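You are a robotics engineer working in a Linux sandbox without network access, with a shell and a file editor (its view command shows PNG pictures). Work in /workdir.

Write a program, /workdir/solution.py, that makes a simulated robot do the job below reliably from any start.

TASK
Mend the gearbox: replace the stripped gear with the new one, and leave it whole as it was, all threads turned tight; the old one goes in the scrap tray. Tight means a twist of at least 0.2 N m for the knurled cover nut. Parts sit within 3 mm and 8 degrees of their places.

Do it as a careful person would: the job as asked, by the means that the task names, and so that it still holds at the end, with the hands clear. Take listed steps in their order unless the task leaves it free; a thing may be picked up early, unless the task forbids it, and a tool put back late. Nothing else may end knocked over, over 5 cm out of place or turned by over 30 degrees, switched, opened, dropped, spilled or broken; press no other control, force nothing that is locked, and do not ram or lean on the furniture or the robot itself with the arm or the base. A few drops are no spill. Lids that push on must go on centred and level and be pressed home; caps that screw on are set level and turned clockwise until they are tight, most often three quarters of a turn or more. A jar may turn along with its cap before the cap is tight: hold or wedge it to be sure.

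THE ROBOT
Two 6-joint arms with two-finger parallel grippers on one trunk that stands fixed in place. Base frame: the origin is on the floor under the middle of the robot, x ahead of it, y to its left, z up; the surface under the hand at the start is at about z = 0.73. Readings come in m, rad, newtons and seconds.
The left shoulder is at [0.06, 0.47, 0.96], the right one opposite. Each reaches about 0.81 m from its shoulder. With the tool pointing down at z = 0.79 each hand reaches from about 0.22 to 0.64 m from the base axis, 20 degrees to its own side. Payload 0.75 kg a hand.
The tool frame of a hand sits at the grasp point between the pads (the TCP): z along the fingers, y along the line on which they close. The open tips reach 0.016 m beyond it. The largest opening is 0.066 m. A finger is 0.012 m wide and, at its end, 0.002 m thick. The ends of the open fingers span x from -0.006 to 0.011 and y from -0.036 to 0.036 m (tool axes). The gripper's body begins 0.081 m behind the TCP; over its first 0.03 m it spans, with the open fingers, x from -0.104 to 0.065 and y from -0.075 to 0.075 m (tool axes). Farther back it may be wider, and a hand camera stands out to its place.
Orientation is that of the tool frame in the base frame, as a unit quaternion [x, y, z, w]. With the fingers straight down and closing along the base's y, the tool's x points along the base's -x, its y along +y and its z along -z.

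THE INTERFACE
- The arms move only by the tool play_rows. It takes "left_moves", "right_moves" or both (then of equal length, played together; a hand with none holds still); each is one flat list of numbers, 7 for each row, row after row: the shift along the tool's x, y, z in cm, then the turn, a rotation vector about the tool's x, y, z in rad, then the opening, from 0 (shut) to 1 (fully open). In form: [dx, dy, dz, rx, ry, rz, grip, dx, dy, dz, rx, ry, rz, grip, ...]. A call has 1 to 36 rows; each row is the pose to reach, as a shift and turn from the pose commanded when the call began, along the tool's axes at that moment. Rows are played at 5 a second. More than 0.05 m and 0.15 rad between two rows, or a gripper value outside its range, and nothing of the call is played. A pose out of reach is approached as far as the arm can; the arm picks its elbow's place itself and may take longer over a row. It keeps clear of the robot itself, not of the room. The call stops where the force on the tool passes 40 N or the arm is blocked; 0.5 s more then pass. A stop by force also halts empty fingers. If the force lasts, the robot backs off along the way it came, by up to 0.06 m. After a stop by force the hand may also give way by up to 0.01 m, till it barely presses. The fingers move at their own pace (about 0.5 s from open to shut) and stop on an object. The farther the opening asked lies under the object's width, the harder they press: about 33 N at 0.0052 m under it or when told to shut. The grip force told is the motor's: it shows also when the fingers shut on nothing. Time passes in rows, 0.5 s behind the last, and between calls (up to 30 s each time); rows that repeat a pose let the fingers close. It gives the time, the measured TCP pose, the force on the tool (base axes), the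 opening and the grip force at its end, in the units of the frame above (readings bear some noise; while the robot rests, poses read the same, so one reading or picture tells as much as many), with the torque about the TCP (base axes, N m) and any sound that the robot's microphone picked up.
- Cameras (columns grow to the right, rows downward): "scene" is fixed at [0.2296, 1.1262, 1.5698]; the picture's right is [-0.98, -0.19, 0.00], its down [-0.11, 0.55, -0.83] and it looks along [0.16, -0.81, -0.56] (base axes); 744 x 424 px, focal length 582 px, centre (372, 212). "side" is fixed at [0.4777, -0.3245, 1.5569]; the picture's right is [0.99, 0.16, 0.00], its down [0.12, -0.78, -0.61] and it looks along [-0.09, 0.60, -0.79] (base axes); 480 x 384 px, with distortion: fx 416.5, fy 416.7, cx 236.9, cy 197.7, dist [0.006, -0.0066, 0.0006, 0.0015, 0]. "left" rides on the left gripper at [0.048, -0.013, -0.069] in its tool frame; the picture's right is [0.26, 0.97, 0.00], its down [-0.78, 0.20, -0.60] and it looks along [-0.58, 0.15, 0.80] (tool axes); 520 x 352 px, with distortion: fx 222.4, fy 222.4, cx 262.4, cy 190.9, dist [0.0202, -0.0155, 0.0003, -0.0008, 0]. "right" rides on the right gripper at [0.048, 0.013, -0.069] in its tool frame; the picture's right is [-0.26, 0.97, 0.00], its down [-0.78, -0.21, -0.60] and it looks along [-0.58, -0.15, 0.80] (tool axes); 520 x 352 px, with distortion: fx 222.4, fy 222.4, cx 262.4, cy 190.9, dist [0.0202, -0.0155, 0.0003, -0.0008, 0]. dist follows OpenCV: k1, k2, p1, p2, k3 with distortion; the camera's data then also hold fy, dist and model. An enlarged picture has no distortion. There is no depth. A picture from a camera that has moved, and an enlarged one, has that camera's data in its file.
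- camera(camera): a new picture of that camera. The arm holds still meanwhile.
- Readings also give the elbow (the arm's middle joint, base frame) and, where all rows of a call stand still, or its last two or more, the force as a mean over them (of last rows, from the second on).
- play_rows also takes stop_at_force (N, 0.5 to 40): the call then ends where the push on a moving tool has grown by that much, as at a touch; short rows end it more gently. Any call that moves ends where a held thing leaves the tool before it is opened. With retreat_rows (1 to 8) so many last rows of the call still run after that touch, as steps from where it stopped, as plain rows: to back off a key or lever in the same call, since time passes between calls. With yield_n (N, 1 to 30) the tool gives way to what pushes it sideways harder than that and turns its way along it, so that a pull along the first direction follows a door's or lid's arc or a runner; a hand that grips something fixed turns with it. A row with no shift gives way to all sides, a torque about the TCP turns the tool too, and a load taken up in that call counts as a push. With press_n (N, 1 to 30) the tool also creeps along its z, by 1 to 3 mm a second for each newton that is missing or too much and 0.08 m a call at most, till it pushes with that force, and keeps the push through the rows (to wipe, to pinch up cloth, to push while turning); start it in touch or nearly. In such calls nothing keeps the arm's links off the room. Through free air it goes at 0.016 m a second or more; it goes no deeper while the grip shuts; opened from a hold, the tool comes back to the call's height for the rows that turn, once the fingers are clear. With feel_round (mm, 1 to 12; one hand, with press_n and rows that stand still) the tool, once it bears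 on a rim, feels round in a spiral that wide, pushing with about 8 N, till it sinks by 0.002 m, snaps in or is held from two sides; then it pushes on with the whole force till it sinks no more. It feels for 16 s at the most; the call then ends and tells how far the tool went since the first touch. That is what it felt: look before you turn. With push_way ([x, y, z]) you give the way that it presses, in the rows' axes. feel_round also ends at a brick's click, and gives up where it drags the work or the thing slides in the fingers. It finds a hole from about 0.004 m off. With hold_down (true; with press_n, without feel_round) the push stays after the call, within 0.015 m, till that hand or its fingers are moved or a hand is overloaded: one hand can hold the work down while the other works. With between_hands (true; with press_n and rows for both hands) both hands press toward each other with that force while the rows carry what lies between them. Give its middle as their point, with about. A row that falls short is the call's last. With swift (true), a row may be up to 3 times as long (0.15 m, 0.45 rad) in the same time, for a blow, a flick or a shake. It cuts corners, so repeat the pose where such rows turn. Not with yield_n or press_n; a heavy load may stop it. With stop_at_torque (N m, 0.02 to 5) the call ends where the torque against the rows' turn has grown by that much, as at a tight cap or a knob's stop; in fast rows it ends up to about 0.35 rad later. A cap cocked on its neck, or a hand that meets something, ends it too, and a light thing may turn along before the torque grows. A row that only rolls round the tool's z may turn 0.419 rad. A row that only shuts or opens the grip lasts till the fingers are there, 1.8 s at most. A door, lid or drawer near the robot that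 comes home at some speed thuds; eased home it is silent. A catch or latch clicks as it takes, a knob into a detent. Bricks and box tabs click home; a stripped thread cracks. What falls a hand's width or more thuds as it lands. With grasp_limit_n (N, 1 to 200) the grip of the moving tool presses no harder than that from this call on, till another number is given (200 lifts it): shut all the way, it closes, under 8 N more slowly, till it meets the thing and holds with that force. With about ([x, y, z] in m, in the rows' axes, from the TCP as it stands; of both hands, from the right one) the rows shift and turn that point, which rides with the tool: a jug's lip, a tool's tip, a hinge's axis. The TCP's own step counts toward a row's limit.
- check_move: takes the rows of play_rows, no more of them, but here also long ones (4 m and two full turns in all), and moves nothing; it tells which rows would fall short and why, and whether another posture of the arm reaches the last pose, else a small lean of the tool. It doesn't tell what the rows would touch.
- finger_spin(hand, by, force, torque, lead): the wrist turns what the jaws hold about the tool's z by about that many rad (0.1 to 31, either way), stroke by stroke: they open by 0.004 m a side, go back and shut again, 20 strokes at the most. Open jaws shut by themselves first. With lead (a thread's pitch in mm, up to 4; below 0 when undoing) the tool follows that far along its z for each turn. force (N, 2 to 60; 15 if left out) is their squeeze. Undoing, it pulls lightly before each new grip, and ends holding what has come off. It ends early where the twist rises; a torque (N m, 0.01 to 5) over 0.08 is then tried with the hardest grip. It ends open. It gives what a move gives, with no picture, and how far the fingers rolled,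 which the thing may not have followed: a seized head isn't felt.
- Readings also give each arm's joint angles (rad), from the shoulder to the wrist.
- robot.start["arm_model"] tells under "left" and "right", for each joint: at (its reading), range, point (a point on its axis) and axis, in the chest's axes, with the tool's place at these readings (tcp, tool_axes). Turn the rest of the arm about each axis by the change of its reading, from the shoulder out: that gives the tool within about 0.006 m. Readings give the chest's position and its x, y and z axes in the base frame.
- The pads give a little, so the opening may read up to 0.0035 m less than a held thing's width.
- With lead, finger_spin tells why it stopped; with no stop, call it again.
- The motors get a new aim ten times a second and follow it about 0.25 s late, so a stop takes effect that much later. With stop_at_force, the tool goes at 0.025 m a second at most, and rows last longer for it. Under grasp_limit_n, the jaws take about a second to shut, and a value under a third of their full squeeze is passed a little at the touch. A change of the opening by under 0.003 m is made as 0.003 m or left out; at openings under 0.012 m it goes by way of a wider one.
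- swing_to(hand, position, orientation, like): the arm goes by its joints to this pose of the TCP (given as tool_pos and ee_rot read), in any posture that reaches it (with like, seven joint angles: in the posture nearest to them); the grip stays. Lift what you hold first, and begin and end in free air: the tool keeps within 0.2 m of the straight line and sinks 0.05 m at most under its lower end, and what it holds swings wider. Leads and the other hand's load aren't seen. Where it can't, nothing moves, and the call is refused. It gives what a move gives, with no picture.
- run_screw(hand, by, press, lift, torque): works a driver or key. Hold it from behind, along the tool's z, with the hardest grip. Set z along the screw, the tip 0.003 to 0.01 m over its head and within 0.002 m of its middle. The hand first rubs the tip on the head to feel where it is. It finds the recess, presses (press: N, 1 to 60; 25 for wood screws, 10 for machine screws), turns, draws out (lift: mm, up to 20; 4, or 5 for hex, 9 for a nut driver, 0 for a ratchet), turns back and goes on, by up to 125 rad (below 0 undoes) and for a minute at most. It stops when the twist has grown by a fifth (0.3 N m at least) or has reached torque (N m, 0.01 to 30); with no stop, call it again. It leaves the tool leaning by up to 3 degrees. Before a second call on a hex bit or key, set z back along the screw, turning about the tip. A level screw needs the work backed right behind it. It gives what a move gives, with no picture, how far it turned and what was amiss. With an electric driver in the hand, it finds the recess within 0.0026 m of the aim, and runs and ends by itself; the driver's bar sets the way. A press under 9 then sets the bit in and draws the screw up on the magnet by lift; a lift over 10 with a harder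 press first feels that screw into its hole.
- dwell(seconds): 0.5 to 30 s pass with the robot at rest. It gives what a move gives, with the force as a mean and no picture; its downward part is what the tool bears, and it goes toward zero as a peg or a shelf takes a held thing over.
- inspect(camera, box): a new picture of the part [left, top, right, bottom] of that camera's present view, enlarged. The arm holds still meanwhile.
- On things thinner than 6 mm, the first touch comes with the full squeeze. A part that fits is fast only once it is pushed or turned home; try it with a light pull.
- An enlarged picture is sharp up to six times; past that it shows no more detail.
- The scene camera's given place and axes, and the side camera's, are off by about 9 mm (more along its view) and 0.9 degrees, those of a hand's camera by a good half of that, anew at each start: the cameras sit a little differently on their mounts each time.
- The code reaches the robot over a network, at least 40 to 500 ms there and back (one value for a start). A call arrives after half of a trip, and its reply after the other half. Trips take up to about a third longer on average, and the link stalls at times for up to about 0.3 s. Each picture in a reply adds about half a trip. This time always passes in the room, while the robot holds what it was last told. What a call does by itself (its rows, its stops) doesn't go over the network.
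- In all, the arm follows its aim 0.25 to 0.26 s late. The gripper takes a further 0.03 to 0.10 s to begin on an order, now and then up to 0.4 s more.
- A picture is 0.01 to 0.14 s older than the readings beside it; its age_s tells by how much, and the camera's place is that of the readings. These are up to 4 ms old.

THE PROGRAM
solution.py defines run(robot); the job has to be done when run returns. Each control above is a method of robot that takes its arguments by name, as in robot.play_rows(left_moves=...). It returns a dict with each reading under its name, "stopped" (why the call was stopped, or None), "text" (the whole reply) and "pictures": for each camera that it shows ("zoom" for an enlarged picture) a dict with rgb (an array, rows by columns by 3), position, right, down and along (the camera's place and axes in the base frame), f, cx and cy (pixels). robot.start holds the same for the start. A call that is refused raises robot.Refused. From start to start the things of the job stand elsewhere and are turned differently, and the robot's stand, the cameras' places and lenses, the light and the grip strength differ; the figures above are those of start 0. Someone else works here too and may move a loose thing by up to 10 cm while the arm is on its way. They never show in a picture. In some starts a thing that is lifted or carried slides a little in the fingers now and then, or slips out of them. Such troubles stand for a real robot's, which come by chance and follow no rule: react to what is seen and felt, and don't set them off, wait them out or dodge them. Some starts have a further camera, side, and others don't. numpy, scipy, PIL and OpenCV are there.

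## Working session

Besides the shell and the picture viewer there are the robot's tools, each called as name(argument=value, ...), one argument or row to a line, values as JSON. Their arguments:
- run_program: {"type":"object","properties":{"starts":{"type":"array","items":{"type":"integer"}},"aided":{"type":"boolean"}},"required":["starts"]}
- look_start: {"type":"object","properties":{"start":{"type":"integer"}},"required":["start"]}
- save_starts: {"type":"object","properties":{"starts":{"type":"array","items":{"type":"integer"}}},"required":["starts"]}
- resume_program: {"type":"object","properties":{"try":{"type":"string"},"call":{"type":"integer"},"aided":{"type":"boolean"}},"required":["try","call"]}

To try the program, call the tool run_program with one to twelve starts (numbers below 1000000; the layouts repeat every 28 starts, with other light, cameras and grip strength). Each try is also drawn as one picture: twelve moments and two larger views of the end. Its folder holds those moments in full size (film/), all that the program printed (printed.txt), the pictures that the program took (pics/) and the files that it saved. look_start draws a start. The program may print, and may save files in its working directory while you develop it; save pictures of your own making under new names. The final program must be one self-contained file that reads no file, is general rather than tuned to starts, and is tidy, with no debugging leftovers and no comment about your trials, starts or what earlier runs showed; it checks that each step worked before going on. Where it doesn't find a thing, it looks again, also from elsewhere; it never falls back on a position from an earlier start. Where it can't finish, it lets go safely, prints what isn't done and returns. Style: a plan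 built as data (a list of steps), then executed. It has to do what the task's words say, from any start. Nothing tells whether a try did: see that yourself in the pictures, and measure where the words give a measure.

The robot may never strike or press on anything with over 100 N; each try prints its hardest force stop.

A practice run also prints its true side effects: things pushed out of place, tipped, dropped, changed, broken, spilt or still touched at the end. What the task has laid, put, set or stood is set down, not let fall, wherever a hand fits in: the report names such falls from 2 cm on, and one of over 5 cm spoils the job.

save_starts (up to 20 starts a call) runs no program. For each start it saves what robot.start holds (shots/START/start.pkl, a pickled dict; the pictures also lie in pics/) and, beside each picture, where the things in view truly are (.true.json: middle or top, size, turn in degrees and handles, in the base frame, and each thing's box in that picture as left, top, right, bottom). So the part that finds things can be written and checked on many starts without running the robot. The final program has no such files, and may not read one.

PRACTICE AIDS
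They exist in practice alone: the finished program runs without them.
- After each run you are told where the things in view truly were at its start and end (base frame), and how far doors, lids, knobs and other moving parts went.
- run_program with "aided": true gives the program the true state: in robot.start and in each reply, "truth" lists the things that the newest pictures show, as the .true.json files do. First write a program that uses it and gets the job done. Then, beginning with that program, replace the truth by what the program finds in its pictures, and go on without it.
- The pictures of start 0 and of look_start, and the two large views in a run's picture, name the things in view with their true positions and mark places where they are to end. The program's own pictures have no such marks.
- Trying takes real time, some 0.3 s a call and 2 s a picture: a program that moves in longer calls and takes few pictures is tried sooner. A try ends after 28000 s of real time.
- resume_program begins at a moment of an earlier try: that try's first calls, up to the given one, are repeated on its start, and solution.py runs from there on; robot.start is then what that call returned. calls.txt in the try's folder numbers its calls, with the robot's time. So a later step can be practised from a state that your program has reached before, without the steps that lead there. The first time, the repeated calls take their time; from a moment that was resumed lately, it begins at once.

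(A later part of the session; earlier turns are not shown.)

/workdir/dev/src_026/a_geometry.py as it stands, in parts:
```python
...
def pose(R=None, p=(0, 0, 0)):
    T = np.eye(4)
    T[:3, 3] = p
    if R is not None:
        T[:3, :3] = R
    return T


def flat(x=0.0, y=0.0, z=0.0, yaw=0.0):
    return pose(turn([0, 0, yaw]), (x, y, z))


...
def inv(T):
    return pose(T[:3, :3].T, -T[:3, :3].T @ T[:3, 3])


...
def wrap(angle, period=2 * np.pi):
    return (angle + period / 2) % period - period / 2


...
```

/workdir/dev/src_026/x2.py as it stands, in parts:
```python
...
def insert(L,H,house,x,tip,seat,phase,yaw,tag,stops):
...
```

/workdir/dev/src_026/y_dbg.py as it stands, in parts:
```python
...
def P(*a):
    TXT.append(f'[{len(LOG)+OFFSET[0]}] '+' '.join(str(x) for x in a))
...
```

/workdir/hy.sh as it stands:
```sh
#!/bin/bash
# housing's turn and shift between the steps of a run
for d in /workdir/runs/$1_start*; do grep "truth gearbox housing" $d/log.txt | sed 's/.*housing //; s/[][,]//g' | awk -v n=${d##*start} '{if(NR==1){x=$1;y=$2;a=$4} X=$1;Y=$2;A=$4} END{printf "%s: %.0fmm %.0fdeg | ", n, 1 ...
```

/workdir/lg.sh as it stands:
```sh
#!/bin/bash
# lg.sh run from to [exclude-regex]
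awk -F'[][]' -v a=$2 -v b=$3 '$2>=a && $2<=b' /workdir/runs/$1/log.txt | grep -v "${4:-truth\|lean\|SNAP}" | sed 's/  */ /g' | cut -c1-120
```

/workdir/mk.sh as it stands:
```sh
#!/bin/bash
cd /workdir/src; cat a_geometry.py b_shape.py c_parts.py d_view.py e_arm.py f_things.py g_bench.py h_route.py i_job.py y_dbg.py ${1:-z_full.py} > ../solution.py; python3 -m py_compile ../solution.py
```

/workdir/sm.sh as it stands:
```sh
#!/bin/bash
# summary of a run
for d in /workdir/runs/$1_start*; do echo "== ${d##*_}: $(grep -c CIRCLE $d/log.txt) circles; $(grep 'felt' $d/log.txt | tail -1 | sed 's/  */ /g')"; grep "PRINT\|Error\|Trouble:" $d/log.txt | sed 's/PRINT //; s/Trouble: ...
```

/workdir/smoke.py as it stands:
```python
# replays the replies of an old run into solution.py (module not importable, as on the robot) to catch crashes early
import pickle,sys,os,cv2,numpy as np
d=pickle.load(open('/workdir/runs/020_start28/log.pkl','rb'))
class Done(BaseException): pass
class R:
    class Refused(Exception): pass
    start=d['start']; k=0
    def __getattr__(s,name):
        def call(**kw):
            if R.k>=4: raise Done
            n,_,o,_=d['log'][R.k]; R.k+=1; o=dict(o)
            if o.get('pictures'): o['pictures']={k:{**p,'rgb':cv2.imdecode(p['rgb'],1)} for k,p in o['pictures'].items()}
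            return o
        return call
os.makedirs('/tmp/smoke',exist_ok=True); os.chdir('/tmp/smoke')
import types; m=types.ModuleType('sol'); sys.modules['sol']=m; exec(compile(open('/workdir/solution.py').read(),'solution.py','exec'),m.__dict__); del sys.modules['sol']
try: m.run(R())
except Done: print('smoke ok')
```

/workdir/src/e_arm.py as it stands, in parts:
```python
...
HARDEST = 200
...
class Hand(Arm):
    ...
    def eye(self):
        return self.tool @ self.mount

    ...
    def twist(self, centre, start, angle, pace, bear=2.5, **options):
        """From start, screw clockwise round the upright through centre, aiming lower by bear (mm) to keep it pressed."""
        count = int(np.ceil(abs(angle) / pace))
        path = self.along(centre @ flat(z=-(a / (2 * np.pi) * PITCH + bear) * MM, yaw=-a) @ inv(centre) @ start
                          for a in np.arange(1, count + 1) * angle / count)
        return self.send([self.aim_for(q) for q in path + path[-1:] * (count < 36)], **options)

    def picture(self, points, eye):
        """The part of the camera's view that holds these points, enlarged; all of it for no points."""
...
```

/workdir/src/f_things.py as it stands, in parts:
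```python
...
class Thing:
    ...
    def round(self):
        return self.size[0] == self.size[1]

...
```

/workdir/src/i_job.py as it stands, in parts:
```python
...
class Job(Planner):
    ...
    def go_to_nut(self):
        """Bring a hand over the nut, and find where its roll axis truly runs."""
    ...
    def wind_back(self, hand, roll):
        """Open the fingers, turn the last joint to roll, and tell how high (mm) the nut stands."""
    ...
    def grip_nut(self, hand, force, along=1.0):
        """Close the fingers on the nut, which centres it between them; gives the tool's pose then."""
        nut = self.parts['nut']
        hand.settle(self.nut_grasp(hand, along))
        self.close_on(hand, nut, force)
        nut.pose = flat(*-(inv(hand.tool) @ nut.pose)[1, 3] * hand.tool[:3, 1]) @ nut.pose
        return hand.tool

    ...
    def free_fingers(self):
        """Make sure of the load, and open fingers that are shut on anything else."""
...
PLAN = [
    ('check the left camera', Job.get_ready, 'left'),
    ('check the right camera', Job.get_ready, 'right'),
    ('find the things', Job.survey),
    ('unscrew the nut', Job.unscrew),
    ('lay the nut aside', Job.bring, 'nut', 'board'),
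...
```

run_program(
  starts=[131,132,133,134,135,136,137,138,139,140,141,142],
  aided=true,
)

```text
start 131: the program ran to its end; ended at 1015 s after 518 calls; force stops 0; side effects: none; picture: runs/030_start131/film.png
truly, at the start (base frame, m): gearbox housing middle [0.377, 0.237, 0.783], turned -111.0 degrees; gear cover middle [0.377, 0.237, 0.81], turned -111.0 degrees; motor pinion middle [0.39, 0.271, 0.792], turned -111.0 degrees; new gear middle [0.39, 0.032, 0.755], turned 110.0 degrees; output gear middle [0.364, 0.204, 0.792], turned -111.0 degrees; knurled cover nut middle [0.377, 0.237, 0.821], turned -111.0 degrees; stripped gear middle [0.377, 0.237, 0.792], turned -111.0 degrees; scrap top [0.362, -0.1, 0.746], turned -88.0 degrees; scrap tray middle [0.362, -0.1, 0.753], turned -88.0 degrees; grey project board middle [0.342, 0.149, 0.736], turned -88.0 degrees; servo horn pack middle [0.37, 0.62, 0.738], turned -12.0 degrees; gearbox leaflet middle [0.669, 0.175, 0.863], turned -89.0 degrees; boxed gyro board middle [0.45, 0.685, 0.738], turned -96.0 degrees
truly, at the end (base frame, m): gearbox housing middle [0.378, 0.236, 0.783], turned -111.0 degrees; gear cover middle [0.378, 0.236, 0.81], turned -111.0 degrees; motor pinion middle [0.392, 0.269, 0.792], turned -124.0 degrees; new gear middle [0.378, 0.236, 0.792], turned 166.0 degrees; output gear middle [0.365, 0.202, 0.792], turned -86.0 degrees; knurled cover nut middle [0.378, 0.236, 0.821], turned -121.0 degrees; stripped gear middle [0.369, -0.09, 0.759], turned 14.0 degrees; scrap top [0.363, -0.101, 0.746], turned -88.0 degrees; servo horn pack middle [0.37, 0.62, 0.738], turned -12.0 degrees; red plug middle [0.484, -0.56, 0.735], turned 90.0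 degrees; grey project board middle [0.343, 0.148, 0.736], turned -88.0 degrees; brown mailer right inner wall middle [0.297, 0.716, 0.731], turned to 0.0 degrees (shut 90.0, open 0.0); scrap tray middle [0.363, -0.101, 0.753], turned -88.0 degrees; boxed gyro board middle [0.45, 0.685, 0.738], turned -96.0 degrees
truly, parts that move: brown mailer right inner wall turns from 90 (shut) to 0 (open) degrees: 0 at the start, 0 to 0 on the way, 0 at the end; brown mailer right wall top turns from 90 (shut) to 0 (open) degrees: 0 at the start, 0 to 0 on the way, 0 at the end; brown mailer right outer wall turns from 90 (shut) to 0 (open) degrees: -0 at the start, -0 to -0 on the way, -0 at the end; brown mailer right back ear turns from 90 (shut) to 0 (open) degrees: 0 at the start, 0 to 0 on the way, 0 at the end
[518] The gearbox is mended.

start 132: the program ran to its end; ended at 1224 s after 527 calls; force stops 0; side effects: none; picture: runs/030_start132/film.png
truly, at the start (base frame, m): gearbox housing middle [0.351, 0.11, 0.783], turned -130.0 degrees; gear cover middle [0.351, 0.11, 0.81], turned -130.0 degrees; motor pinion middle [0.374, 0.138, 0.792], turned -130.0 degrees; new gear middle [0.407, -0.018, 0.755], turned 77.0 degrees; output gear middle [0.328, 0.083, 0.792], turned -130.0 degrees; knurled cover nut middle [0.351, 0.11, 0.821], turned -130.0 degrees; stripped gear middle [0.351, 0.11, 0.792], turned -130.0 degrees; scrap top [0.441, -0.127, 0.746], turned -91.0 degrees; grey project board middle [0.388, 0.023, 0.736], turned -90.0 degrees; scrap tray middle [0.441, -0.127, 0.753], turned -91.0 degrees
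truly, at the end (base frame, m): gearbox housing middle [0.35, 0.11, 0.783], turned -131.0 degrees; gear cover middle [0.35, 0.11, 0.81], turned -131.0 degrees; motor pinion middle [0.374, 0.138, 0.792], turned -130.0 degrees; new gear middle [0.35, 0.11, 0.792], turned -147.0 degrees; output gear middle [0.326, 0.083, 0.792], turned -109.0 degrees; knurled cover nut middle [0.35, 0.11, 0.821], turned -120.0 degrees; stripped gear middle [0.443, -0.125, 0.759], turned -108.0 degrees; scrap top [0.441, -0.127, 0.746], turned -91.0 degrees; servo horn pack middle [0.42, 0.52, 0.738], turned -12.0 degrees; brown mailer right inner wall middle [0.347, 0.616, 0.731], turned to 0.0 degrees (shut 90.0, open 0.0); brown mailer right wall top middle [0.347, 0.65, 0.731], turned to 0.0 degrees (shut 90.0, open 0.0); boxed gyro board middle [0.5, 0.585, 0.738], turned -96.0 degrees; brown mailer right outer wall middle [0.347, 0.685, 0.731], turned to -0.0 degrees (shut 90.0, open 0.0); brown mailer right front ear middle [0.26, 0.695, 0.731], turned to -0.0 degrees (shut 90.0, open 0.0); brown mailer right back ear middle [0.434, 0.695, 0.731], turned to 0.0 degrees (shut 90.0, open 0.0)
truly, parts that move: brown mailer right inner wall turns from 90 (shut) to 0 (open) degrees: 0 at the start, 0 to 0 on the way, 0 at the end; brown mailer right wall top turns from 90 (shut) to 0 (open) degrees: 0 at the start, 0 to 0 on the way, 0 at the end; brown mailer right outer wall turns from 90 (shut) to 0 (open) degrees: -0 at the start, -0 to -0 on the way, -0 at the end; brown mailer right front ear turns from 90 (shut) to 0 (open) degrees: -0 at the start, -0 to -0 on the way, -0 at the end; brown mailer right back ear turns from 90 (shut) to 0 (open) degrees: 0 at the start, 0 to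 0 on the way, 0 at the end
[527] The gearbox is mended.

start 133: the program ran to its end; ended at 1053 s after 548 calls; force stops 0; side effects: none; picture: runs/030_start133/film.png
truly, at the start (base frame, m): gearbox housing middle [0.368, 0.136, 0.783], turned -98.0 degrees; gear cover middle [0.368, 0.136, 0.81], turned -98.0 degrees; motor pinion middle [0.373, 0.171, 0.792], turned -98.0 degrees; new gear middle [0.356, -0.063, 0.755], turned 133.0 degrees; output gear middle [0.362, 0.1, 0.792], turned -98.0 degrees; knurled cover nut middle [0.368, 0.136, 0.821], turned -98.0 degrees; stripped gear middle [0.368, 0.136, 0.792], turned -98.0 degrees; scrap top [0.378, -0.243, 0.746], turned -91.0 degrees; scrap tray middle [0.378, -0.243, 0.753], turned -91.0 degrees; grey project board middle [0.371, 0.007, 0.736], turned -91.0 degrees; servo horn pack middle [0.42, 0.52, 0.738], turned -12.0 degrees; boxed gyro board middle [0.5, 0.585, 0.738], turned -96.0 degrees; brown mailer right inner wall middle [0.347, 0.616, 0.731], turned to 0.0 degrees (shut 90.0, open 0.0); brown mailer right wall top middle [0.347, 0.65, 0.731], turned to 0.0 degrees (shut 90.0, open 0.0); gearbox leaflet middle [0.698, 0.103, 0.863], turned -104.0 degrees; brown mailer right back ear middle [0.434, 0.695, 0.731], turned to 0.0 degrees (shut 90.0, open 0.0)
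truly, at the end (base frame, m): gearbox housing middle [0.367, 0.135, 0.783], turned -100.0 degrees; gear cover middle [0.367, 0.135, 0.81], turned -100.0 degrees; motor pinion middle [0.373, 0.171, 0.792], turned -106.0 degrees; new gear middle [0.367, 0.135, 0.792], turned -155.0 degrees; output gear middle [0.361, 0.1, 0.792], turned -72.0 degrees; knurled cover nut middle [0.367, 0.135, 0.821], turned 105.0 degrees; stripped gear middle [0.375, -0.248, 0.759], turned -139.0 degrees; scrap top [0.379, -0.243, 0.746], turned -91.0 degrees; servo horn pack middle [0.42, 0.52, 0.738], turned -12.0 degrees; scrap tray middle [0.379, -0.243, 0.753], turned -91.0 degrees; brown mailer right inner wall middle [0.347, 0.616, 0.731], turned to 0.0 degrees (shut 90.0, open 0.0); brown mailer right wall top middle [0.347, 0.65, 0.731], turned to 0.0 degrees (shut 90.0, open 0.0); boxed gyro board middle [0.5, 0.585, 0.738], turned -96.0 degrees; brown mailer right front ear middle [0.26, 0.695, 0.731], turned to -0.0 degrees (shut 90.0, open 0.0); brown mailer right outer wall middle [0.347, 0.685, 0.731], turned to -0.0 degrees (shut 90.0, open 0.0)
truly, parts that move: brown mailer right inner wall turns from 90 (shut) to 0 (open) degrees: 0 at the start, 0 to 0 on the way, 0 at the end; brown mailer right wall top turns from 90 (shut) to 0 (open) degrees: 0 at the start, 0 to 0 on the way, 0 at the end; brown mailer right back ear turns from 90 (shut) to 0 (open) degrees: 0 at the start, 0 to 0 on the way, 0 at the end; brown mailer right outer wall turns from 90 (shut) to 0 (open) degrees: -0 at the start, -0 to -0 on the way, -0 at the end; brown mailer right front ear turns from 90 (shut) to 0 (open) degrees: -0 at the start, -0 to -0 on the way, -0 at the end
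[548] The gearbox is mended.

start 134: the program ran to its end; ended at 1289 s after 541 calls; force stops 0; side effects: none; picture: runs/030_start134/film.png
truly, at the start (base frame, m): gearbox housing middle [0.402, 0.206, 0.783], turned -89.0 degrees; gear cover middle [0.402, 0.206, 0.81], turned -89.0 degrees; motor pinion middle [0.401, 0.242, 0.792], turned -89.0 degrees; new gear middle [0.382, 0.05, 0.755], turned 79.0 degrees; output gear middle [0.403, 0.17, 0.792], turned -89.0 degrees; knurled cover nut middle [0.402, 0.206, 0.821], turned -89.0 degrees; stripped gear middle [0.402, 0.206, 0.792], turned -89.0 degrees; scrap top [0.33, -0.125, 0.746], turned -92.0 degrees; scrap tray middle [0.33, -0.125, 0.753], turned -92.0 degrees; grey project board middle [0.327, 0.125, 0.736], turned -92.0 degrees; gearbox leaflet middle [0.676, 0.183, 0.863], turned -81.0 degrees; servo horn pack middle [0.37, 0.62, 0.738], turned -12.0 degrees; boxed gyro board middle [0.45, 0.685, 0.738], turned -96.0 degrees
truly, at the end (base frame, m): gearbox housing middle [0.403, 0.204, 0.783], turned -89.0 degrees; gear cover middle [0.403, 0.204, 0.81], turned -90.0 degrees; motor pinion middle [0.403, 0.24, 0.792], turned -61.0 degrees; new gear middle [0.403, 0.204, 0.792], turned 74.0 degrees; output gear middle [0.403, 0.168, 0.792], turned -79.0 degrees; knurled cover nut middle [0.403, 0.204, 0.821], turned -85.0 degrees; stripped gear middle [0.324, -0.128, 0.759], turned -151.0 degrees; scrap top [0.33, -0.126, 0.746], turned -92.0 degrees; servo horn pack middle [0.37, 0.62, 0.738], turned -12.0 degrees; red plug middle [0.484, -0.56, 0.735], turned 90.0 degrees; yellow plug middle [0.476, -0.616, 0.735], turned 90.0 degrees; scrap tray middle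 [0.33, -0.126, 0.753], turned -92.0 degrees; brown mailer right inner wall middle [0.297, 0.716, 0.731], turned to 0.0 degrees (shut 90.0, open 0.0); grey project board middle [0.328, 0.124, 0.736], turned -92.0 degrees; boxed gyro board middle [0.45, 0.685, 0.738], turned -96.0 degrees; blue plug middle [0.467, -0.672, 0.735], turned 90.0 degrees
truly, parts that move: brown mailer right inner wall turns from 90 (shut) to 0 (open) degrees: 0 at the start, 0 to 0 on the way, 0 at the end; brown mailer right wall top turns from 90 (shut) to 0 (open) degrees: 0 at the start, 0 to 0 on the way, 0 at the end; brown mailer right outer wall turns from 90 (shut) to 0 (open) degrees: -0 at the start, -0 to -0 on the way, -0 at the end
[541] The gearbox is mended.

start 135: the program ran to its end; ended at 1171 s after 512 calls; force stops 0; side effects: none; picture: runs/030_start135/film.png
truly, at the start (base frame, m): gearbox housing middle [0.336, 0.202, 0.783], turned -93.0 degrees; gear cover middle [0.336, 0.202, 0.81], turned -93.0 degrees; motor pinion middle [0.338, 0.238, 0.792], turned -93.0 degrees; new gear middle [0.415, 0.002, 0.755], turned -114.0 degrees; output gear middle [0.334, 0.166, 0.792], turned -93.0 degrees; knurled cover nut middle [0.336, 0.202, 0.821], turned -93.0 degrees; stripped gear middle [0.336, 0.202, 0.792], turned -93.0 degrees; scrap top [0.367, -0.138, 0.746], turned -86.0 degrees; grey project board middle [0.341, 0.111, 0.736], turned -86.0 degrees; scrap tray middle [0.367, -0.138, 0.753], turned -86.0 degrees; gearbox leaflet middle [0.659, 0.066, 0.863], turned -91.0 degrees; servo horn pack middle [0.37, 0.57, 0.738], turned -12.0 degrees; brown mailer right inner wall middle [0.297, 0.666, 0.731], turned to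 0.0 degrees (shut 90.0, open 0.0); boxed gyro board middle [0.45, 0.635, 0.738], turned -96.0 degrees; brown mailer right wall top middle [0.297, 0.7, 0.731], turned to 0.0 degrees (shut 90.0, open 0.0)
truly, at the end (base frame, m): gearbox housing middle [0.337, 0.201, 0.783], turned -93.0 degrees; gear cover middle [0.337, 0.201, 0.81], turned -93.0 degrees; motor pinion middle [0.339, 0.237, 0.792], turned -93.0 degrees; new gear middle [0.337, 0.201, 0.792], turned -62.0 degrees; output gear middle [0.335, 0.165, 0.792], turned -107.0 degrees; knurled cover nut middle [0.337, 0.201, 0.821], turned -83.0 degrees; stripped gear middle [0.368, -0.135, 0.759], turned 12.0 degrees; scrap top [0.367, -0.138, 0.746], turned -87.0 degrees; servo horn pack middle [0.37, 0.57, 0.738], turned -12.0 degrees; brown mailer right inner wall middle [0.297, 0.666, 0.731], turned to 0.0 degrees (shut 90.0, open 0.0); boxed gyro board middle [0.45, 0.635, 0.738], turned -96.0 degrees; red plug middle [0.484, -0.61, 0.735], turned 90.0 degrees; brown mailer right wall top middle [0.297, 0.7, 0.731], turned to 0.0 degrees (shut 90.0, open 0.0); scrap tray middle [0.367, -0.138, 0.753], turned -87.0 degrees; yellow plug middle [0.476, -0.666, 0.735], turned 90.0 degrees; grey project board middle [0.342, 0.111, 0.736], turned -87.0 degrees
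truly, parts that move: brown mailer right inner wall turns from 90 (shut) to 0 (open) degrees: 0 at the start, 0 to 0 on the way, 0 at the end; brown mailer right wall top turns from 90 (shut) to 0 (open) degrees: 0 at the start, 0 to 0 on the way, 0 at the end; brown mailer right outer wall turns from 90 (shut) to 0 (open) degrees: -0 at the start, -0 to -0 on the way, -0 at the end; brown mailer right back ear turns from 90 (shut) to 0 (open) degrees: 0 at the start, 0 to 0 on the way, 0 at the end; brown mailer right lid wing turns from 90 (shut) to 0 (open) degrees: 0 at the start, 0 to 0 on the way, 0 at the end
[512] The gearbox is mended.

start 136: the program ran to its end; ended at 1174 s after 504 calls; force stops 0; side effects: none; picture: runs/030_start136/film.png
truly, at the start (base frame, m): gearbox housing middle [0.384, 0.082, 0.783], turned -125.0 degrees; gear cover middle [0.384, 0.082, 0.81], turned -125.0 degrees; motor pinion middle [0.405, 0.112, 0.792], turned -125.0 degrees; new gear middle [0.33, -0.059, 0.755], turned 69.0 degrees; output gear middle [0.363, 0.053, 0.792], turned -125.0 degrees; knurled cover nut middle [0.384, 0.082, 0.821], turned -125.0 degrees; stripped gear middle [0.384, 0.082, 0.792], turned -125.0 degrees; scrap top [0.364, -0.233, 0.746], turned -89.0 degrees; grey project board middle [0.349, 0.017, 0.736], turned -89.0 degrees; scrap tray middle [0.364, -0.233, 0.753], turned -89.0 degrees
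truly, at the end (base frame, m): gearbox housing middle [0.383, 0.082, 0.783], turned -126.0 degrees; gear cover middle [0.383, 0.082, 0.81], turned -126.0 degrees; motor pinion middle [0.404, 0.111, 0.792], turned -119.0 degrees; new gear middle [0.383, 0.082, 0.792], turned 79.0 degrees; output gear middle [0.362, 0.053, 0.792], turned -155.0 degrees; knurled cover nut middle [0.383, 0.082, 0.821], turned -118.0 degrees; stripped gear middle [0.361, -0.236, 0.759], turned -52.0 degrees; scrap top [0.364, -0.233, 0.746], turned -89.0 degrees; servo horn pack middle [0.37, 0.52, 0.738], turned -12.0 degrees; scrap tray middle [0.364, -0.233, 0.753], turned -89.0 degrees; brown mailer right inner wall middle [0.297, 0.616, 0.731], turned to 0.0 degrees (shut 90.0, open 0.0); brown mailer right wall top middle [0.297, 0.65, 0.731], turned to 0.0 degrees (shut 90.0, open 0.0); boxed gyro board middle [0.45, 0.585, 0.738], turned -96.0 degrees; brown mailer right outer wall middle [0.297, 0.685, 0.731], turned to -0.0 degrees (shut 90.0, open 0.0); brown mailer right front ear middle [0.21, 0.695, 0.731], turned to -0.0 degrees (shut 90.0, open 0.0); brown mailer right back ear middle [0.384, 0.695, 0.731], turned to 0.0 degrees (shut 90.0, open 0.0)
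truly, parts that move: brown mailer right inner wall turns from 90 (shut) to 0 (open) degrees: 0 at the start, 0 to 0 on the way, 0 at the end; brown mailer right wall top turns from 90 (shut) to 0 (open) degrees: 0 at the start, 0 to 0 on the way, 0 at the end; brown mailer right outer wall turns from 90 (shut) to 0 (open) degrees: -0 at the start, -0 to -0 on the way, -0 at the end; brown mailer right front ear turns from 90 (shut) to 0 (open) degrees: -0 at the start, -0 to -0 on the way, -0 at the end; brown mailer right back ear turns from 90 (shut) to 0 (open) degrees: 0 at the start, 0 to 0 on the way, 0 at the end
[504] The gearbox is mended.

start 137: the program ran to its end; ended at 1024 s after 543 calls; force stops 0; side effects: none; picture: runs/030_start137/film.png
truly, at the start (base frame, m): gearbox housing middle [0.337, 0.173, 0.783], turned -137.0 degrees; gear cover middle [0.337, 0.173, 0.81], turned -137.0 degrees; motor pinion middle [0.363, 0.198, 0.792], turned -137.0 degrees; new gear middle [0.306, -0.05, 0.755], turned -147.0 degrees; output gear middle [0.311, 0.149, 0.792], turned -137.0 degrees; knurled cover nut middle [0.337, 0.173, 0.821], turned -137.0 degrees; stripped gear middle [0.337, 0.173, 0.792], turned -137.0 degrees; scrap top [0.329, -0.177, 0.746], turned -94.0 degrees; grey project board middle [0.338, 0.073, 0.736], turned -94.0 degrees; scrap tray middle [0.329, -0.177, 0.753], turned -94.0 degrees; gearbox leaflet middle [0.661, 0.018, 0.863], turned -85.0 degrees; servo horn pack middle [0.37, 0.57, 0.738], turned -12.0 degrees; boxed gyro board middle [0.45, 0.635, 0.738], turned -96.0 degrees; brown mailer right inner wall middle [0.297, 0.666, 0.731], turned to 0.0 degrees (shut 90.0, open 0.0)
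truly, at the end (base frame, m): gearbox housing middle [0.337, 0.173, 0.783], turned -137.0 degrees; gear cover middle [0.337, 0.173, 0.81], turned -137.0 degrees; motor pinion middle [0.364, 0.197, 0.792], turned -138.0 degrees; new gear middle [0.338, 0.173, 0.792], turned -120.0 degrees; output gear middle [0.311, 0.148, 0.792], turned -70.0 degrees; knurled cover nut middle [0.337, 0.173, 0.821], turned -174.0 degrees; stripped gear middle [0.333, -0.175, 0.759], turned -177.0 degrees; scrap top [0.33, -0.177, 0.746], turned -94.0 degrees; servo horn pack middle [0.37, 0.57, 0.738], turned -12.0 degrees; scrap tray middle [0.33, -0.177, 0.753], turned -94.0 degrees; brown mailer right inner wall middle [0.297, 0.666, 0.731], turned to 0.0 degrees (shut 90.0, open 0.0); boxed gyro board middle [0.45, 0.635, 0.738], turned -96.0 degrees; red plug middle [0.484, -0.61, 0.735], turned 90.0 degrees; brown mailer right wall top middle [0.297, 0.7, 0.731], turned to 0.0 degrees (shut 90.0, open 0.0); yellow plug middle [0.476, -0.666, 0.735], turned 90.0 degrees; brown mailer right outer wall middle [0.297, 0.735, 0.731], turned to -0.0 degrees (shut 90.0, open 0.0)
truly, parts that move: brown mailer right inner wall turns from 90 (shut) to 0 (open) degrees: 0 at the start, 0 to 0 on the way, 0 at the end; brown mailer right wall top turns from 90 (shut) to 0 (open) degrees: 0 at the start, 0 to 0 on the way, 0 at the end; brown mailer right outer wall turns from 90 (shut) to 0 (open) degrees: -0 at the start, -0 to -0 on the way, -0 at the end; brown mailer right back ear turns from 90 (shut) to 0 (open) degrees: 0 at the start, 0 to 0 on the way, 0 at the end
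[311] Trouble: the output gear is not where it was
[543] The gearbox is mended.

start 138: the program ran to its end; ended at 1069 s after 575 calls; force stops 0; side effects: none; picture: runs/030_start138/film.png
truly, at the start (base frame, m): gearbox housing middle [0.391, 0.01, 0.783], turned -104.0 degrees; gear cover middle [0.391, 0.01, 0.81], turned -104.0 degrees; motor pinion middle [0.4, 0.045, 0.792], turned -104.0 degrees; new gear middle [0.49, -0.116, 0.755], turned 103.0 degrees; output gear middle [0.383, -0.025, 0.792], turned -104.0 degrees; knurled cover nut middle [0.391, 0.01, 0.821], turned -104.0 degrees; stripped gear middle [0.391, 0.01, 0.792], turned -104.0 degrees; scrap top [0.531, -0.003, 0.746], turned 48.0 degrees; grey project board middle [0.48, 0.006, 0.736], turned -87.0 degrees; scrap tray middle [0.531, -0.003, 0.753], turned 48.0 degrees
truly, at the end (base frame, m): gearbox housing middle [0.391, 0.01, 0.783], turned -105.0 degrees; gear cover middle [0.391, 0.01, 0.81], turned -104.0 degrees; motor pinion middle [0.4, 0.045, 0.792], turned -118.0 degrees; new gear middle [0.391, 0.01, 0.792], turned 21.0 degrees; output gear middle [0.382, -0.025, 0.792], turned -77.0 degrees; knurled cover nut middle [0.391, 0.01, 0.821], turned -94.0 degrees; stripped gear middle [0.532, -0.002, 0.759], turned -34.0 degrees; scrap top [0.531, -0.003, 0.746], turned 48.0 degrees; servo horn pack middle [0.52, 0.52, 0.738], turned -12.0 degrees; brown mailer right inner wall middle [0.447, 0.616, 0.731], turned to 0.0 degrees (shut 90.0, open 0.0); brown mailer right front ear middle [0.36, 0.695, 0.731], turned to -0.0 degrees (shut 90.0, open 0.0); brown mailer right wall top middle [0.447, 0.65, 0.731], turned to 0.0 degrees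 (shut 90.0, open 0.0); brown mailer right outer wall middle [0.447, 0.685, 0.731], turned to -0.0 degrees (shut 90.0, open 0.0)
truly, parts that move: brown mailer right inner wall turns from 90 (shut) to 0 (open) degrees: 0 at the start, 0 to 0 on the way, 0 at the end; brown mailer right wall top turns from 90 (shut) to 0 (open) degrees: 0 at the start, 0 to 0 on the way, 0 at the end; brown mailer right front ear turns from 90 (shut) to 0 (open) degrees: -0 at the start, -0 to -0 on the way, -0 at the end; brown mailer right outer wall turns from 90 (shut) to 0 (open) degrees: -0 at the start, -0 to -0 on the way, -0 at the end
[332] Trouble: the right hand stopped: stopped in row 7 (right hand): the held thing left the tool; the commanded po
[575] The gearbox is mended.

start 139: the program ran to its end; ended at 1159 s after 541 calls; force stops 0; side effects: none; picture: runs/030_start139/film.png
truly, at the start (base frame, m): gearbox housing middle [0.42, 0.089, 0.783], turned -130.0 degrees; gear cover middle [0.42, 0.089, 0.81], turned -130.0 degrees; motor pinion middle [0.443, 0.117, 0.792], turned -130.0 degrees; new gear middle [0.43, -0.086, 0.755], turned 51.0 degrees; output gear middle [0.397, 0.061, 0.792], turned -130.0 degrees; knurled cover nut middle [0.42, 0.089, 0.821], turned -130.0 degrees; stripped gear middle [0.42, 0.089, 0.792], turned -130.0 degrees; scrap top [0.454, -0.2, 0.746], turned -166.0 degrees; scrap tray middle [0.454, -0.2, 0.753], turned -166.0 degrees; grey project board middle [0.442, 0.001, 0.736], turned -89.0 degrees
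truly, at the end (base frame, m): gearbox housing middle [0.421, 0.089, 0.783], turned -130.0 degrees; gear cover middle [0.421, 0.089, 0.81], turned -130.0 degrees; motor pinion middle [0.444, 0.116, 0.792], turned -150.0 degrees; new gear middle [0.421, 0.089, 0.792], turned 1.0 degrees; output gear middle [0.397, 0.061, 0.792], turned -137.0 degrees; knurled cover nut middle [0.421, 0.089, 0.821], turned -139.0 degrees; stripped gear middle [0.456, -0.199, 0.759], turned -69.0 degrees; scrap top [0.455, -0.201, 0.746], turned -166.0 degrees; servo horn pack middle [0.47, 0.47, 0.738], turned -12.0 degrees; brown mailer right inner wall middle [0.397, 0.566, 0.731], turned to 0.0 degrees (shut 90.0, open 0.0); brown mailer right wall top middle [0.397, 0.6, 0.731], turned to 0.0 degrees (shut 90.0, open 0.0); brown mailer right front ear middle [0.31, 0.645, 0.731], turned to -0.0 degrees (shut 90.0, open 0.0); brown mailer right outer wall middle [0.397, 0.635, 0.731], turned to -0.0 degrees (shut 90.0, open 0.0); scrap tray middle [0.455, -0.201, 0.753], turned -166.0 degrees; boxed gyro board middle [0.55, 0.535, 0.738], turned -96.0 degrees; brown mailer right back ear middle [0.484, 0.645, 0.731], turned to 0.0 degrees (shut 90.0, open 0.0)
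truly, parts that move: brown mailer right inner wall turns from 90 (shut) to 0 (open) degrees: 0 at the start, 0 to 0 on the way, 0 at the end; brown mailer right wall top turns from 90 (shut) to 0 (open) degrees: 0 at the start, 0 to 0 on the way, 0 at the end; brown mailer right front ear turns from 90 (shut) to 0 (open) degrees: -0 at the start, -0 to -0 on the way, -0 at the end; brown mailer right outer wall turns from 90 (shut) to 0 (open) degrees: -0 at the start, -0 to -0 on the way, -0 at the end; brown mailer right back ear turns from 90 (shut) to 0 (open) degrees: 0 at the start, 0 to 0 on the way, 0 at the end; brown mailer right lid wing turns from 90 (shut) to 0 (open) degrees: 0 at the start, 0 to 0 on the way, 0 at the end
[541] The gearbox is mended.

start 140: the program ran to its end; ended at 922 s after 490 calls; force stops 0; side effects: none; picture: runs/030_start140/film.png
truly, at the start (base frame, m): gearbox housing middle [0.387, 0.246, 0.783], turned -117.0 degrees; gear cover middle [0.387, 0.246, 0.81], turned -117.0 degrees; motor pinion middle [0.403, 0.278, 0.792], turned -117.0 degrees; new gear middle [0.4, 0.11, 0.755], turned -79.0 degrees; output gear middle [0.371, 0.214, 0.792], turned -117.0 degrees; knurled cover nut middle [0.387, 0.246, 0.821], turned -117.0 degrees; stripped gear middle [0.387, 0.246, 0.792], turned -117.0 degrees; scrap top [0.433, -0.005, 0.746], turned 132.0 degrees; scrap tray middle [0.433, -0.005, 0.753], turned 132.0 degrees; grey project board middle [0.439, 0.17, 0.736], turned -93.0 degrees; servo horn pack middle [0.47, 0.62, 0.738], turned -12.0 degrees; brown mailer right inner wall middle [0.397, 0.716, 0.731], turned to 0.0 degrees (shut 90.0, open 0.0); boxed gyro board middle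 [0.55, 0.685, 0.738], turned -96.0 degrees; brown mailer right wall top middle [0.397, 0.75, 0.731], turned to 0.0 degrees (shut 90.0, open 0.0); brown mailer right outer wall middle [0.397, 0.785, 0.731], turned to -0.0 degrees (shut 90.0, open 0.0); brown mailer right front ear middle [0.31, 0.795, 0.731], turned to -0.0 degrees (shut 90.0, open 0.0)
truly, at the end (base frame, m): gearbox housing middle [0.388, 0.245, 0.783], turned -117.0 degrees; gear cover middle [0.388, 0.245, 0.81], turned -117.0 degrees; motor pinion middle [0.404, 0.277, 0.792], turned -116.0 degrees; new gear middle [0.388, 0.245, 0.792], turned -178.0 degrees; output gear middle [0.372, 0.213, 0.792], turned -101.0 degrees; knurled cover nut middle [0.388, 0.245, 0.821], turned -142.0 degrees; stripped gear middle [0.434, -0.007, 0.759], turned -132.0 degrees; scrap top [0.434, -0.005, 0.746], turned 132.0 degrees; servo horn pack middle [0.47, 0.62, 0.738], turned -12.0 degrees; grey project board middle [0.44, 0.17, 0.736], turned -93.0 degrees; brown mailer right inner wall middle [0.397, 0.716, 0.731], turned to 0.0 degrees (shut 90.0, open 0.0)
truly, parts that move: brown mailer right inner wall turns from 90 (shut) to 0 (open) degrees: 0 at the start, 0 to 0 on the way, 0 at the end; brown mailer right wall top turns from 90 (shut) to 0 (open) degrees: 0 at the start, 0 to 0 on the way, 0 at the end; brown mailer right outer wall turns from 90 (shut) to 0 (open) degrees: -0 at the start, -0 to -0 on the way, -0 at the end; brown mailer right front ear turns from 90 (shut) to 0 (open) degrees: -0 at the start, -0 to -0 on the way, -0 at the end; brown mailer right back ear turns from 90 (shut) to 0 (open) degrees: 0 at the start, 0 to 0 on the way, 0 at the end
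[490] The gearbox is mended.

start 141: the program ran to its end; ended at 940 s after 509 calls; force stops 0; side effects: none; picture: runs/030_start141/film.png
truly, at the start (base frame, m): gearbox housing middle [0.324, 0.142, 0.783], turned -122.0 degrees; gear cover middle [0.324, 0.142, 0.81], turned -122.0 degrees; motor pinion middle [0.344, 0.173, 0.792], turned -122.0 degrees; new gear middle [0.434, 0.201, 0.755], turned 179.0 degrees; output gear middle [0.305, 0.112, 0.792], turned -122.0 degrees; knurled cover nut middle [0.324, 0.142, 0.821], turned -122.0 degrees; stripped gear middle [0.324, 0.142, 0.792], turned -122.0 degrees; scrap top [0.35, -0.052, 0.746], turned -86.0 degrees; scrap tray middle [0.35, -0.052, 0.753], turned -86.0 degrees; grey project board middle [0.397, 0.152, 0.736], turned -92.0 degrees; servo horn pack middle [0.42, 0.57, 0.738], turned -12.0 degrees; boxed gyro board middle [0.5, 0.635, 0.738], turned -96.0 degrees; gearbox leaflet middle [0.71, 0.025, 0.863], turned -89.0 degrees; brown mailer right inner wall middle [0.347, 0.666, 0.731], turned to 0.0 degrees (shut 90.0, open 0.0)
truly, at the end (base frame, m): gearbox housing middle [0.324, 0.142, 0.783], turned -123.0 degrees; gear cover middle [0.325, 0.142, 0.81], turned -123.0 degrees; motor pinion middle [0.344, 0.172, 0.792], turned -123.0 degrees; new gear middle [0.325, 0.142, 0.792], turned -48.0 degrees; output gear middle [0.305, 0.112, 0.792], turned -115.0 degrees; knurled cover nut middle [0.324, 0.142, 0.821], turned -104.0 degrees; stripped gear middle [0.356, -0.055, 0.759], turned -170.0 degrees; scrap top [0.351, -0.052, 0.746], turned -86.0 degrees; servo horn pack middle [0.42, 0.57, 0.738], turned -12.0 degrees; brown mailer right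 inner wall middle [0.347, 0.666, 0.731], turned to 0.0 degrees (shut 90.0, open 0.0); grey project board middle [0.397, 0.152, 0.736], turned -92.0 degrees; brown mailer right wall top middle [0.347, 0.7, 0.731], turned to 0.0 degrees (shut 90.0, open 0.0); boxed gyro board middle [0.5, 0.635, 0.738], turned -96.0 degrees; red plug middle [0.534, -0.61, 0.735], turned 90.0 degrees
truly, parts that move: brown mailer right inner wall turns from 90 (shut) to 0 (open) degrees: 0 at the start, 0 to 0 on the way, 0 at the end; brown mailer right wall top turns from 90 (shut) to 0 (open) degrees: 0 at the start, 0 to 0 on the way, 0 at the end; brown mailer right outer wall turns from 90 (shut) to 0 (open) degrees: -0 at the start, -0 to -0 on the way, -0 at the end; brown mailer right back ear turns from 90 (shut) to 0 (open) degrees: 0 at the start, 0 to 0 on the way, 0 at the end; brown mailer right front ear turns from 90 (shut) to 0 (open) degrees: -0 at the start, -0 to -0 on the way, -0 at the end
[171] Trouble: the left hand stopped: stopped in row 8 (left hand): the held thing left the tool; the commanded pose
[509] The gearbox is mended.

start 142: the program ran to its end; ended at 980 s after 500 calls; force stops 0; side effects: none; picture: runs/030_start142/film.png
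truly, at the start (base frame, m): gearbox housing middle [0.41, 0.143, 0.783], turned -96.0 degrees; gear cover middle [0.41, 0.143, 0.81], turned -96.0 degrees; motor pinion middle [0.413, 0.179, 0.792], turned -96.0 degrees; new gear middle [0.285, 0.19, 0.755], turned 78.0 degrees; output gear middle [0.406, 0.107, 0.792], turned -96.0 degrees; knurled cover nut middle [0.41, 0.143, 0.821], turned -96.0 degrees; stripped gear middle [0.41, 0.143, 0.792], turned -96.0 degrees; scrap top [0.352, -0.115, 0.746], turned -92.0 degrees; scrap tray middle [0.352, -0.115, 0.753], turned -92.0 degrees; grey project board middle [0.351, 0.136, 0.736], turned -92.0 degrees; gearbox leaflet middle [0.648, 0.165, 0.863], turned -88.0 degrees
truly, at the end (base frame, m): gearbox housing middle [0.411, 0.142, 0.783], turned -96.0 degrees; gear cover middle [0.411, 0.142, 0.81], turned -95.0 degrees; motor pinion middle [0.415, 0.178, 0.792], turned -72.0 degrees; new gear middle [0.411, 0.142, 0.792], turned 117.0 degrees; output gear middle [0.408, 0.106, 0.792], turned -67.0 degrees; knurled cover nut middle [0.411, 0.142, 0.821], turned -82.0 degrees; stripped gear middle [0.35, -0.115, 0.759], turned 94.0 degrees; scrap top [0.352, -0.115, 0.746], turned -92.0 degrees; servo horn pack middle [0.37, 0.62, 0.738], turned -12.0 degrees; red plug middle [0.484, -0.56, 0.735], turned 90.0 degrees; yellow plug middle [0.476, -0.616, 0.735], turned 90.0 degrees; grey project board middle [0.352, 0.135, 0.736], turned -92.0 degrees; scrap tray middle [0.352, -0.115, 0.753], turned -92.0 degrees; brown mailer right inner wall middle [0.297, 0.716, 0.731], turned to 0.0 degrees (shut 90.0, open 0.0); boxed gyro board middle [0.45, 0.685, 0.738], turned -96.0 degrees; blue plug middle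 [0.467, -0.672, 0.735], turned 90.0 degrees
truly, parts that move: brown mailer right inner wall turns from 90 (shut) to 0 (open) degrees: 0 at the start, 0 to 0 on the way, 0 at the end; brown mailer right wall top turns from 90 (shut) to 0 (open) degrees: 0 at the start, 0 to 0 on the way, 0 at the end
[500] The gearbox is mended.
```

```bash
cd /workdir && cp -r src dev/src_030 && ./sm.sh 030; ./hy.sh 030
```

```text
== start131: 4 circles; [509] felt 0.04 [0.3 0.28 0.31 0.38]
[518] The gearbox is mended.
== start132: 3 circles; [519] felt -0.02 [0.17 0.09 0.13 0.28 0.24 0.28 0.27 0.34 0.35]
[527] The gearbox is mended.
== start133: 1 circles; [539] felt 0.02 [0.22 0.22 0.24 0.28 0.32 0.32]
[548] The gearbox is mended.
== start134: 9 circles; [532] felt 0.04 [0.26 0.26 0.27 0.24 0.37 0.17 0.23 0.24 0.08 0.12 0.05 0.16 0.24 0.24 0.38 0.39]
[541] The gearbox is mended.
== start135: 0 circles; [503] felt 0.03 [0.28 0.26 0.11 0.08 0. 0.11 0.19 0.22 0.38 0.27 0.29]
[512] The gearbox is mended.
== start136: 0 circles; [495] felt 0.02 [0.14 0.07 0.07 0.24 0.25 0.23 0.28 0.3 0.31 0.35]
[504] The gearbox is mended.
== start137: 0 circles; [534] felt 0.03 [0.14 0.24 0.23 0.22 0.25 0.25 0.28 0.32 0.37]
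[311] the output gear is not where it was
[543] The gearbox is mended.
== start138: 0 circles; [566] felt -0.0 [0.13 0.1 0.16 0.22 0.26 0.22 0.23 0.37 0.34]
[332] the right hand stopped: stopped in row 7 (right hand): the held thing left the tool;
[575] The gearbox is mended.
== start139: 1 circles; [533] felt 0.02 [0.15 0.15 0.27 0.24 0.25 0.3 0.32 0.33]
[541] The gearbox is mended.
== start140: 0 circles; [481] felt 0.04 [0.28 0.28 0.3 0.27 0.23 0.19 0.17 0.2 0.12 0.09 0.14 0.2 0.27 0.34 0.32]
[490] The gearbox is mended.
== start141: 0 circles; [500] felt 0.08 [ 0.13 0.15 0.16 0.21 0.22 0.21 0.15 0.15 0.08 -0.01 0.04 0.15 0.2 0.28 0.28 0.28 0.33 0.45]
[171] the left hand stopped: stopped in row 8 (left hand): the held thing left the tool; t
[509] The gearbox is mended.
== start142: 0 circles; [491] felt 0.02 [0.2 0.2 0.2 0.2 0.14 0.1 0.1 0.16 0.24 0.34 0.36]
[500] The gearbox is mended.
131: 1mm 0deg | 132: 1mm -1deg | 133: 1mm -2deg | 134: 2mm 0deg | 135: 1mm 0deg | 136: 1mm -1deg | 137: 0mm 0deg | 138: 0mm -1deg | 139: 1mm 0deg | 140: 1mm 0deg | 141: 0mm -1deg | 142: 1mm 0deg | 
```

```bash
cd /workdir; ./lg.sh 030_start134 505 541
```

```text
[505] closed 24.3 at [ 0.9 0.1 22. ] tiltxy [0.1 0.1]
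[506] !! {'stopped': 'stopped in row 8 (left hand): the torque grew by the amount asked; the commanded pose is now the m
[506] twist 2.5 tz -0.16 bear () push 0.9 roll 2.11 gap 24.3
[509] fit nut q=0.92 [402.3 205.7 814.1] yaw 2.3 tilt 0.1
[510] twist 0.045 tz 0.1 bear (0,) push -7.2 roll 0.59 gap 37.3
[511] twist 0.045 tz 0.06 bear (0,) push -5.7 roll 0.55 gap 37.3
[512] twist 0.045 tz 0.01 bear (0,) push -5.6 roll 0.50 gap 37.3
[513] twist 0.045 tz -0.01 bear (0,) push -4.7 roll 0.46 gap 37.3
[515] settled [-0.3 0.2 1.5]
[516] closed 24.5 at [ 2.9 0.4 23.7] tiltxy [-0.2 0.1]
[517] twist 0.045 tz 0.3 bear (2.5,) push 2.5 roll 0.46 gap 24.5
[518] twist 0.045 tz 0.3 bear (4.0,) push 2.0 roll 0.41 gap 24.5
[519] twist 0.045 tz 0.31 bear (5.5,) push 5.8 roll 0.37 gap 24.5
[520] twist 0.045 tz 0.28 bear (5.5,) push 5.6 roll 0.33 gap 24.8
[521] twist 0.045 tz 0.41 bear (5.5,) push 2.0 roll 0.29 gap 24.8
[522] twist 0.045 tz 0.21 bear (7.0,) push 8.1 roll 0.23 gap 24.8
[523] twist 0.045 tz 0.27 bear (7.0,) push 7.0 roll 0.18 gap 24.8
[524] twist 0.045 tz 0.28 bear (7.0,) push 3.6 roll 0.13 gap 24.8
[525] twist 0.045 tz 0.12 bear (8.5,) push 5.8 roll 0.08 gap 24.8
[526] twist 0.045 tz 0.16 bear (8.5,) push 5.7 roll 0.04 gap 24.4
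[527] twist 0.045 tz 0.09 bear (8.5,) push 4.2 roll -0.02 gap 24.2
[528] twist 0.045 tz 0.2 bear (9,) push 7.1 roll -0.05 gap 24.1
[529] twist 0.045 tz 0.28 bear (9,) push 5.8 roll -0.08 gap 24.1
[530] twist 0.045 tz 0.28 bear (9,) push 10.8 roll -0.13 gap 24.2
[531] twist 0.045 tz 0.42 bear (9,) push 5.0 roll -0.17 gap 24.2
[532] twist 0.045 tz 0.43 bear (9,) push 7.1 roll -0.20 gap 24.3
[532] felt 0.04 [0.26 0.26 0.27 0.24 0.37 0.17 0.23 0.24 0.08 0.12 0.05 0.16 0.24 0.24 0.38 0.39]
[538] fit housing q=0.65 [401.3 205.4 741.7] yaw -86.7 tilt 0.3
[539] fit nut q=0.93 [401. 204.8 814.2] yaw 7.5 tilt 0.6
[539] ==== step 14 take the hands clear t None
[541] PRINT The gearbox is mended.
```

```bash
cd /workdir && cat src/z_full.py | tail -5 >/dev/null; cp src/z_full.py src/x12.py && cat >> src/x12.py <<'E'

def audit(job):
    nut,step=job.parts['nut'],0.045
    def yaw():
        job.hands[0].picture(None,np.eye(4)) if hand.side=='left' else job.hands[1].picture(None,np.eye(4))
        t=SPY[0].truth; return t['knurled cover nut']['yaw']-t['gearbox housing']['yaw']
    hand=job.go_to_nut(); job.wind_back(hand,0.0); y0=yaw()
    def sweep(sign,count):
        start=job.grip_nut(hand,HARDEST,3.5); out=[]
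        for k in range(count):
            r=hand.twist(nut.pose,nut.pose@flat(yaw=-sign*k*step)@inv(nut.pose)@start,sign*step,step,5)
            out.append((round(wrap(y0-yaw(),360)),round(100*r[hand.side+'_ft_torque'][2])))
            if sign>0 and out[-1][0]>1: break
        return ' '.join(f'{a}:{b}' for a,b in out)
    P('AUDIT undo',sweep(-1,14)); job.wind_back(hand,0.6); P('AUDIT redo',sweep(1,20))
    job.free_fingers()
PLAN.insert(14,('audit',audit))
E
./mk.sh x12.py && python3 smoke.py | tail -1
```

```text
smoke ok
```

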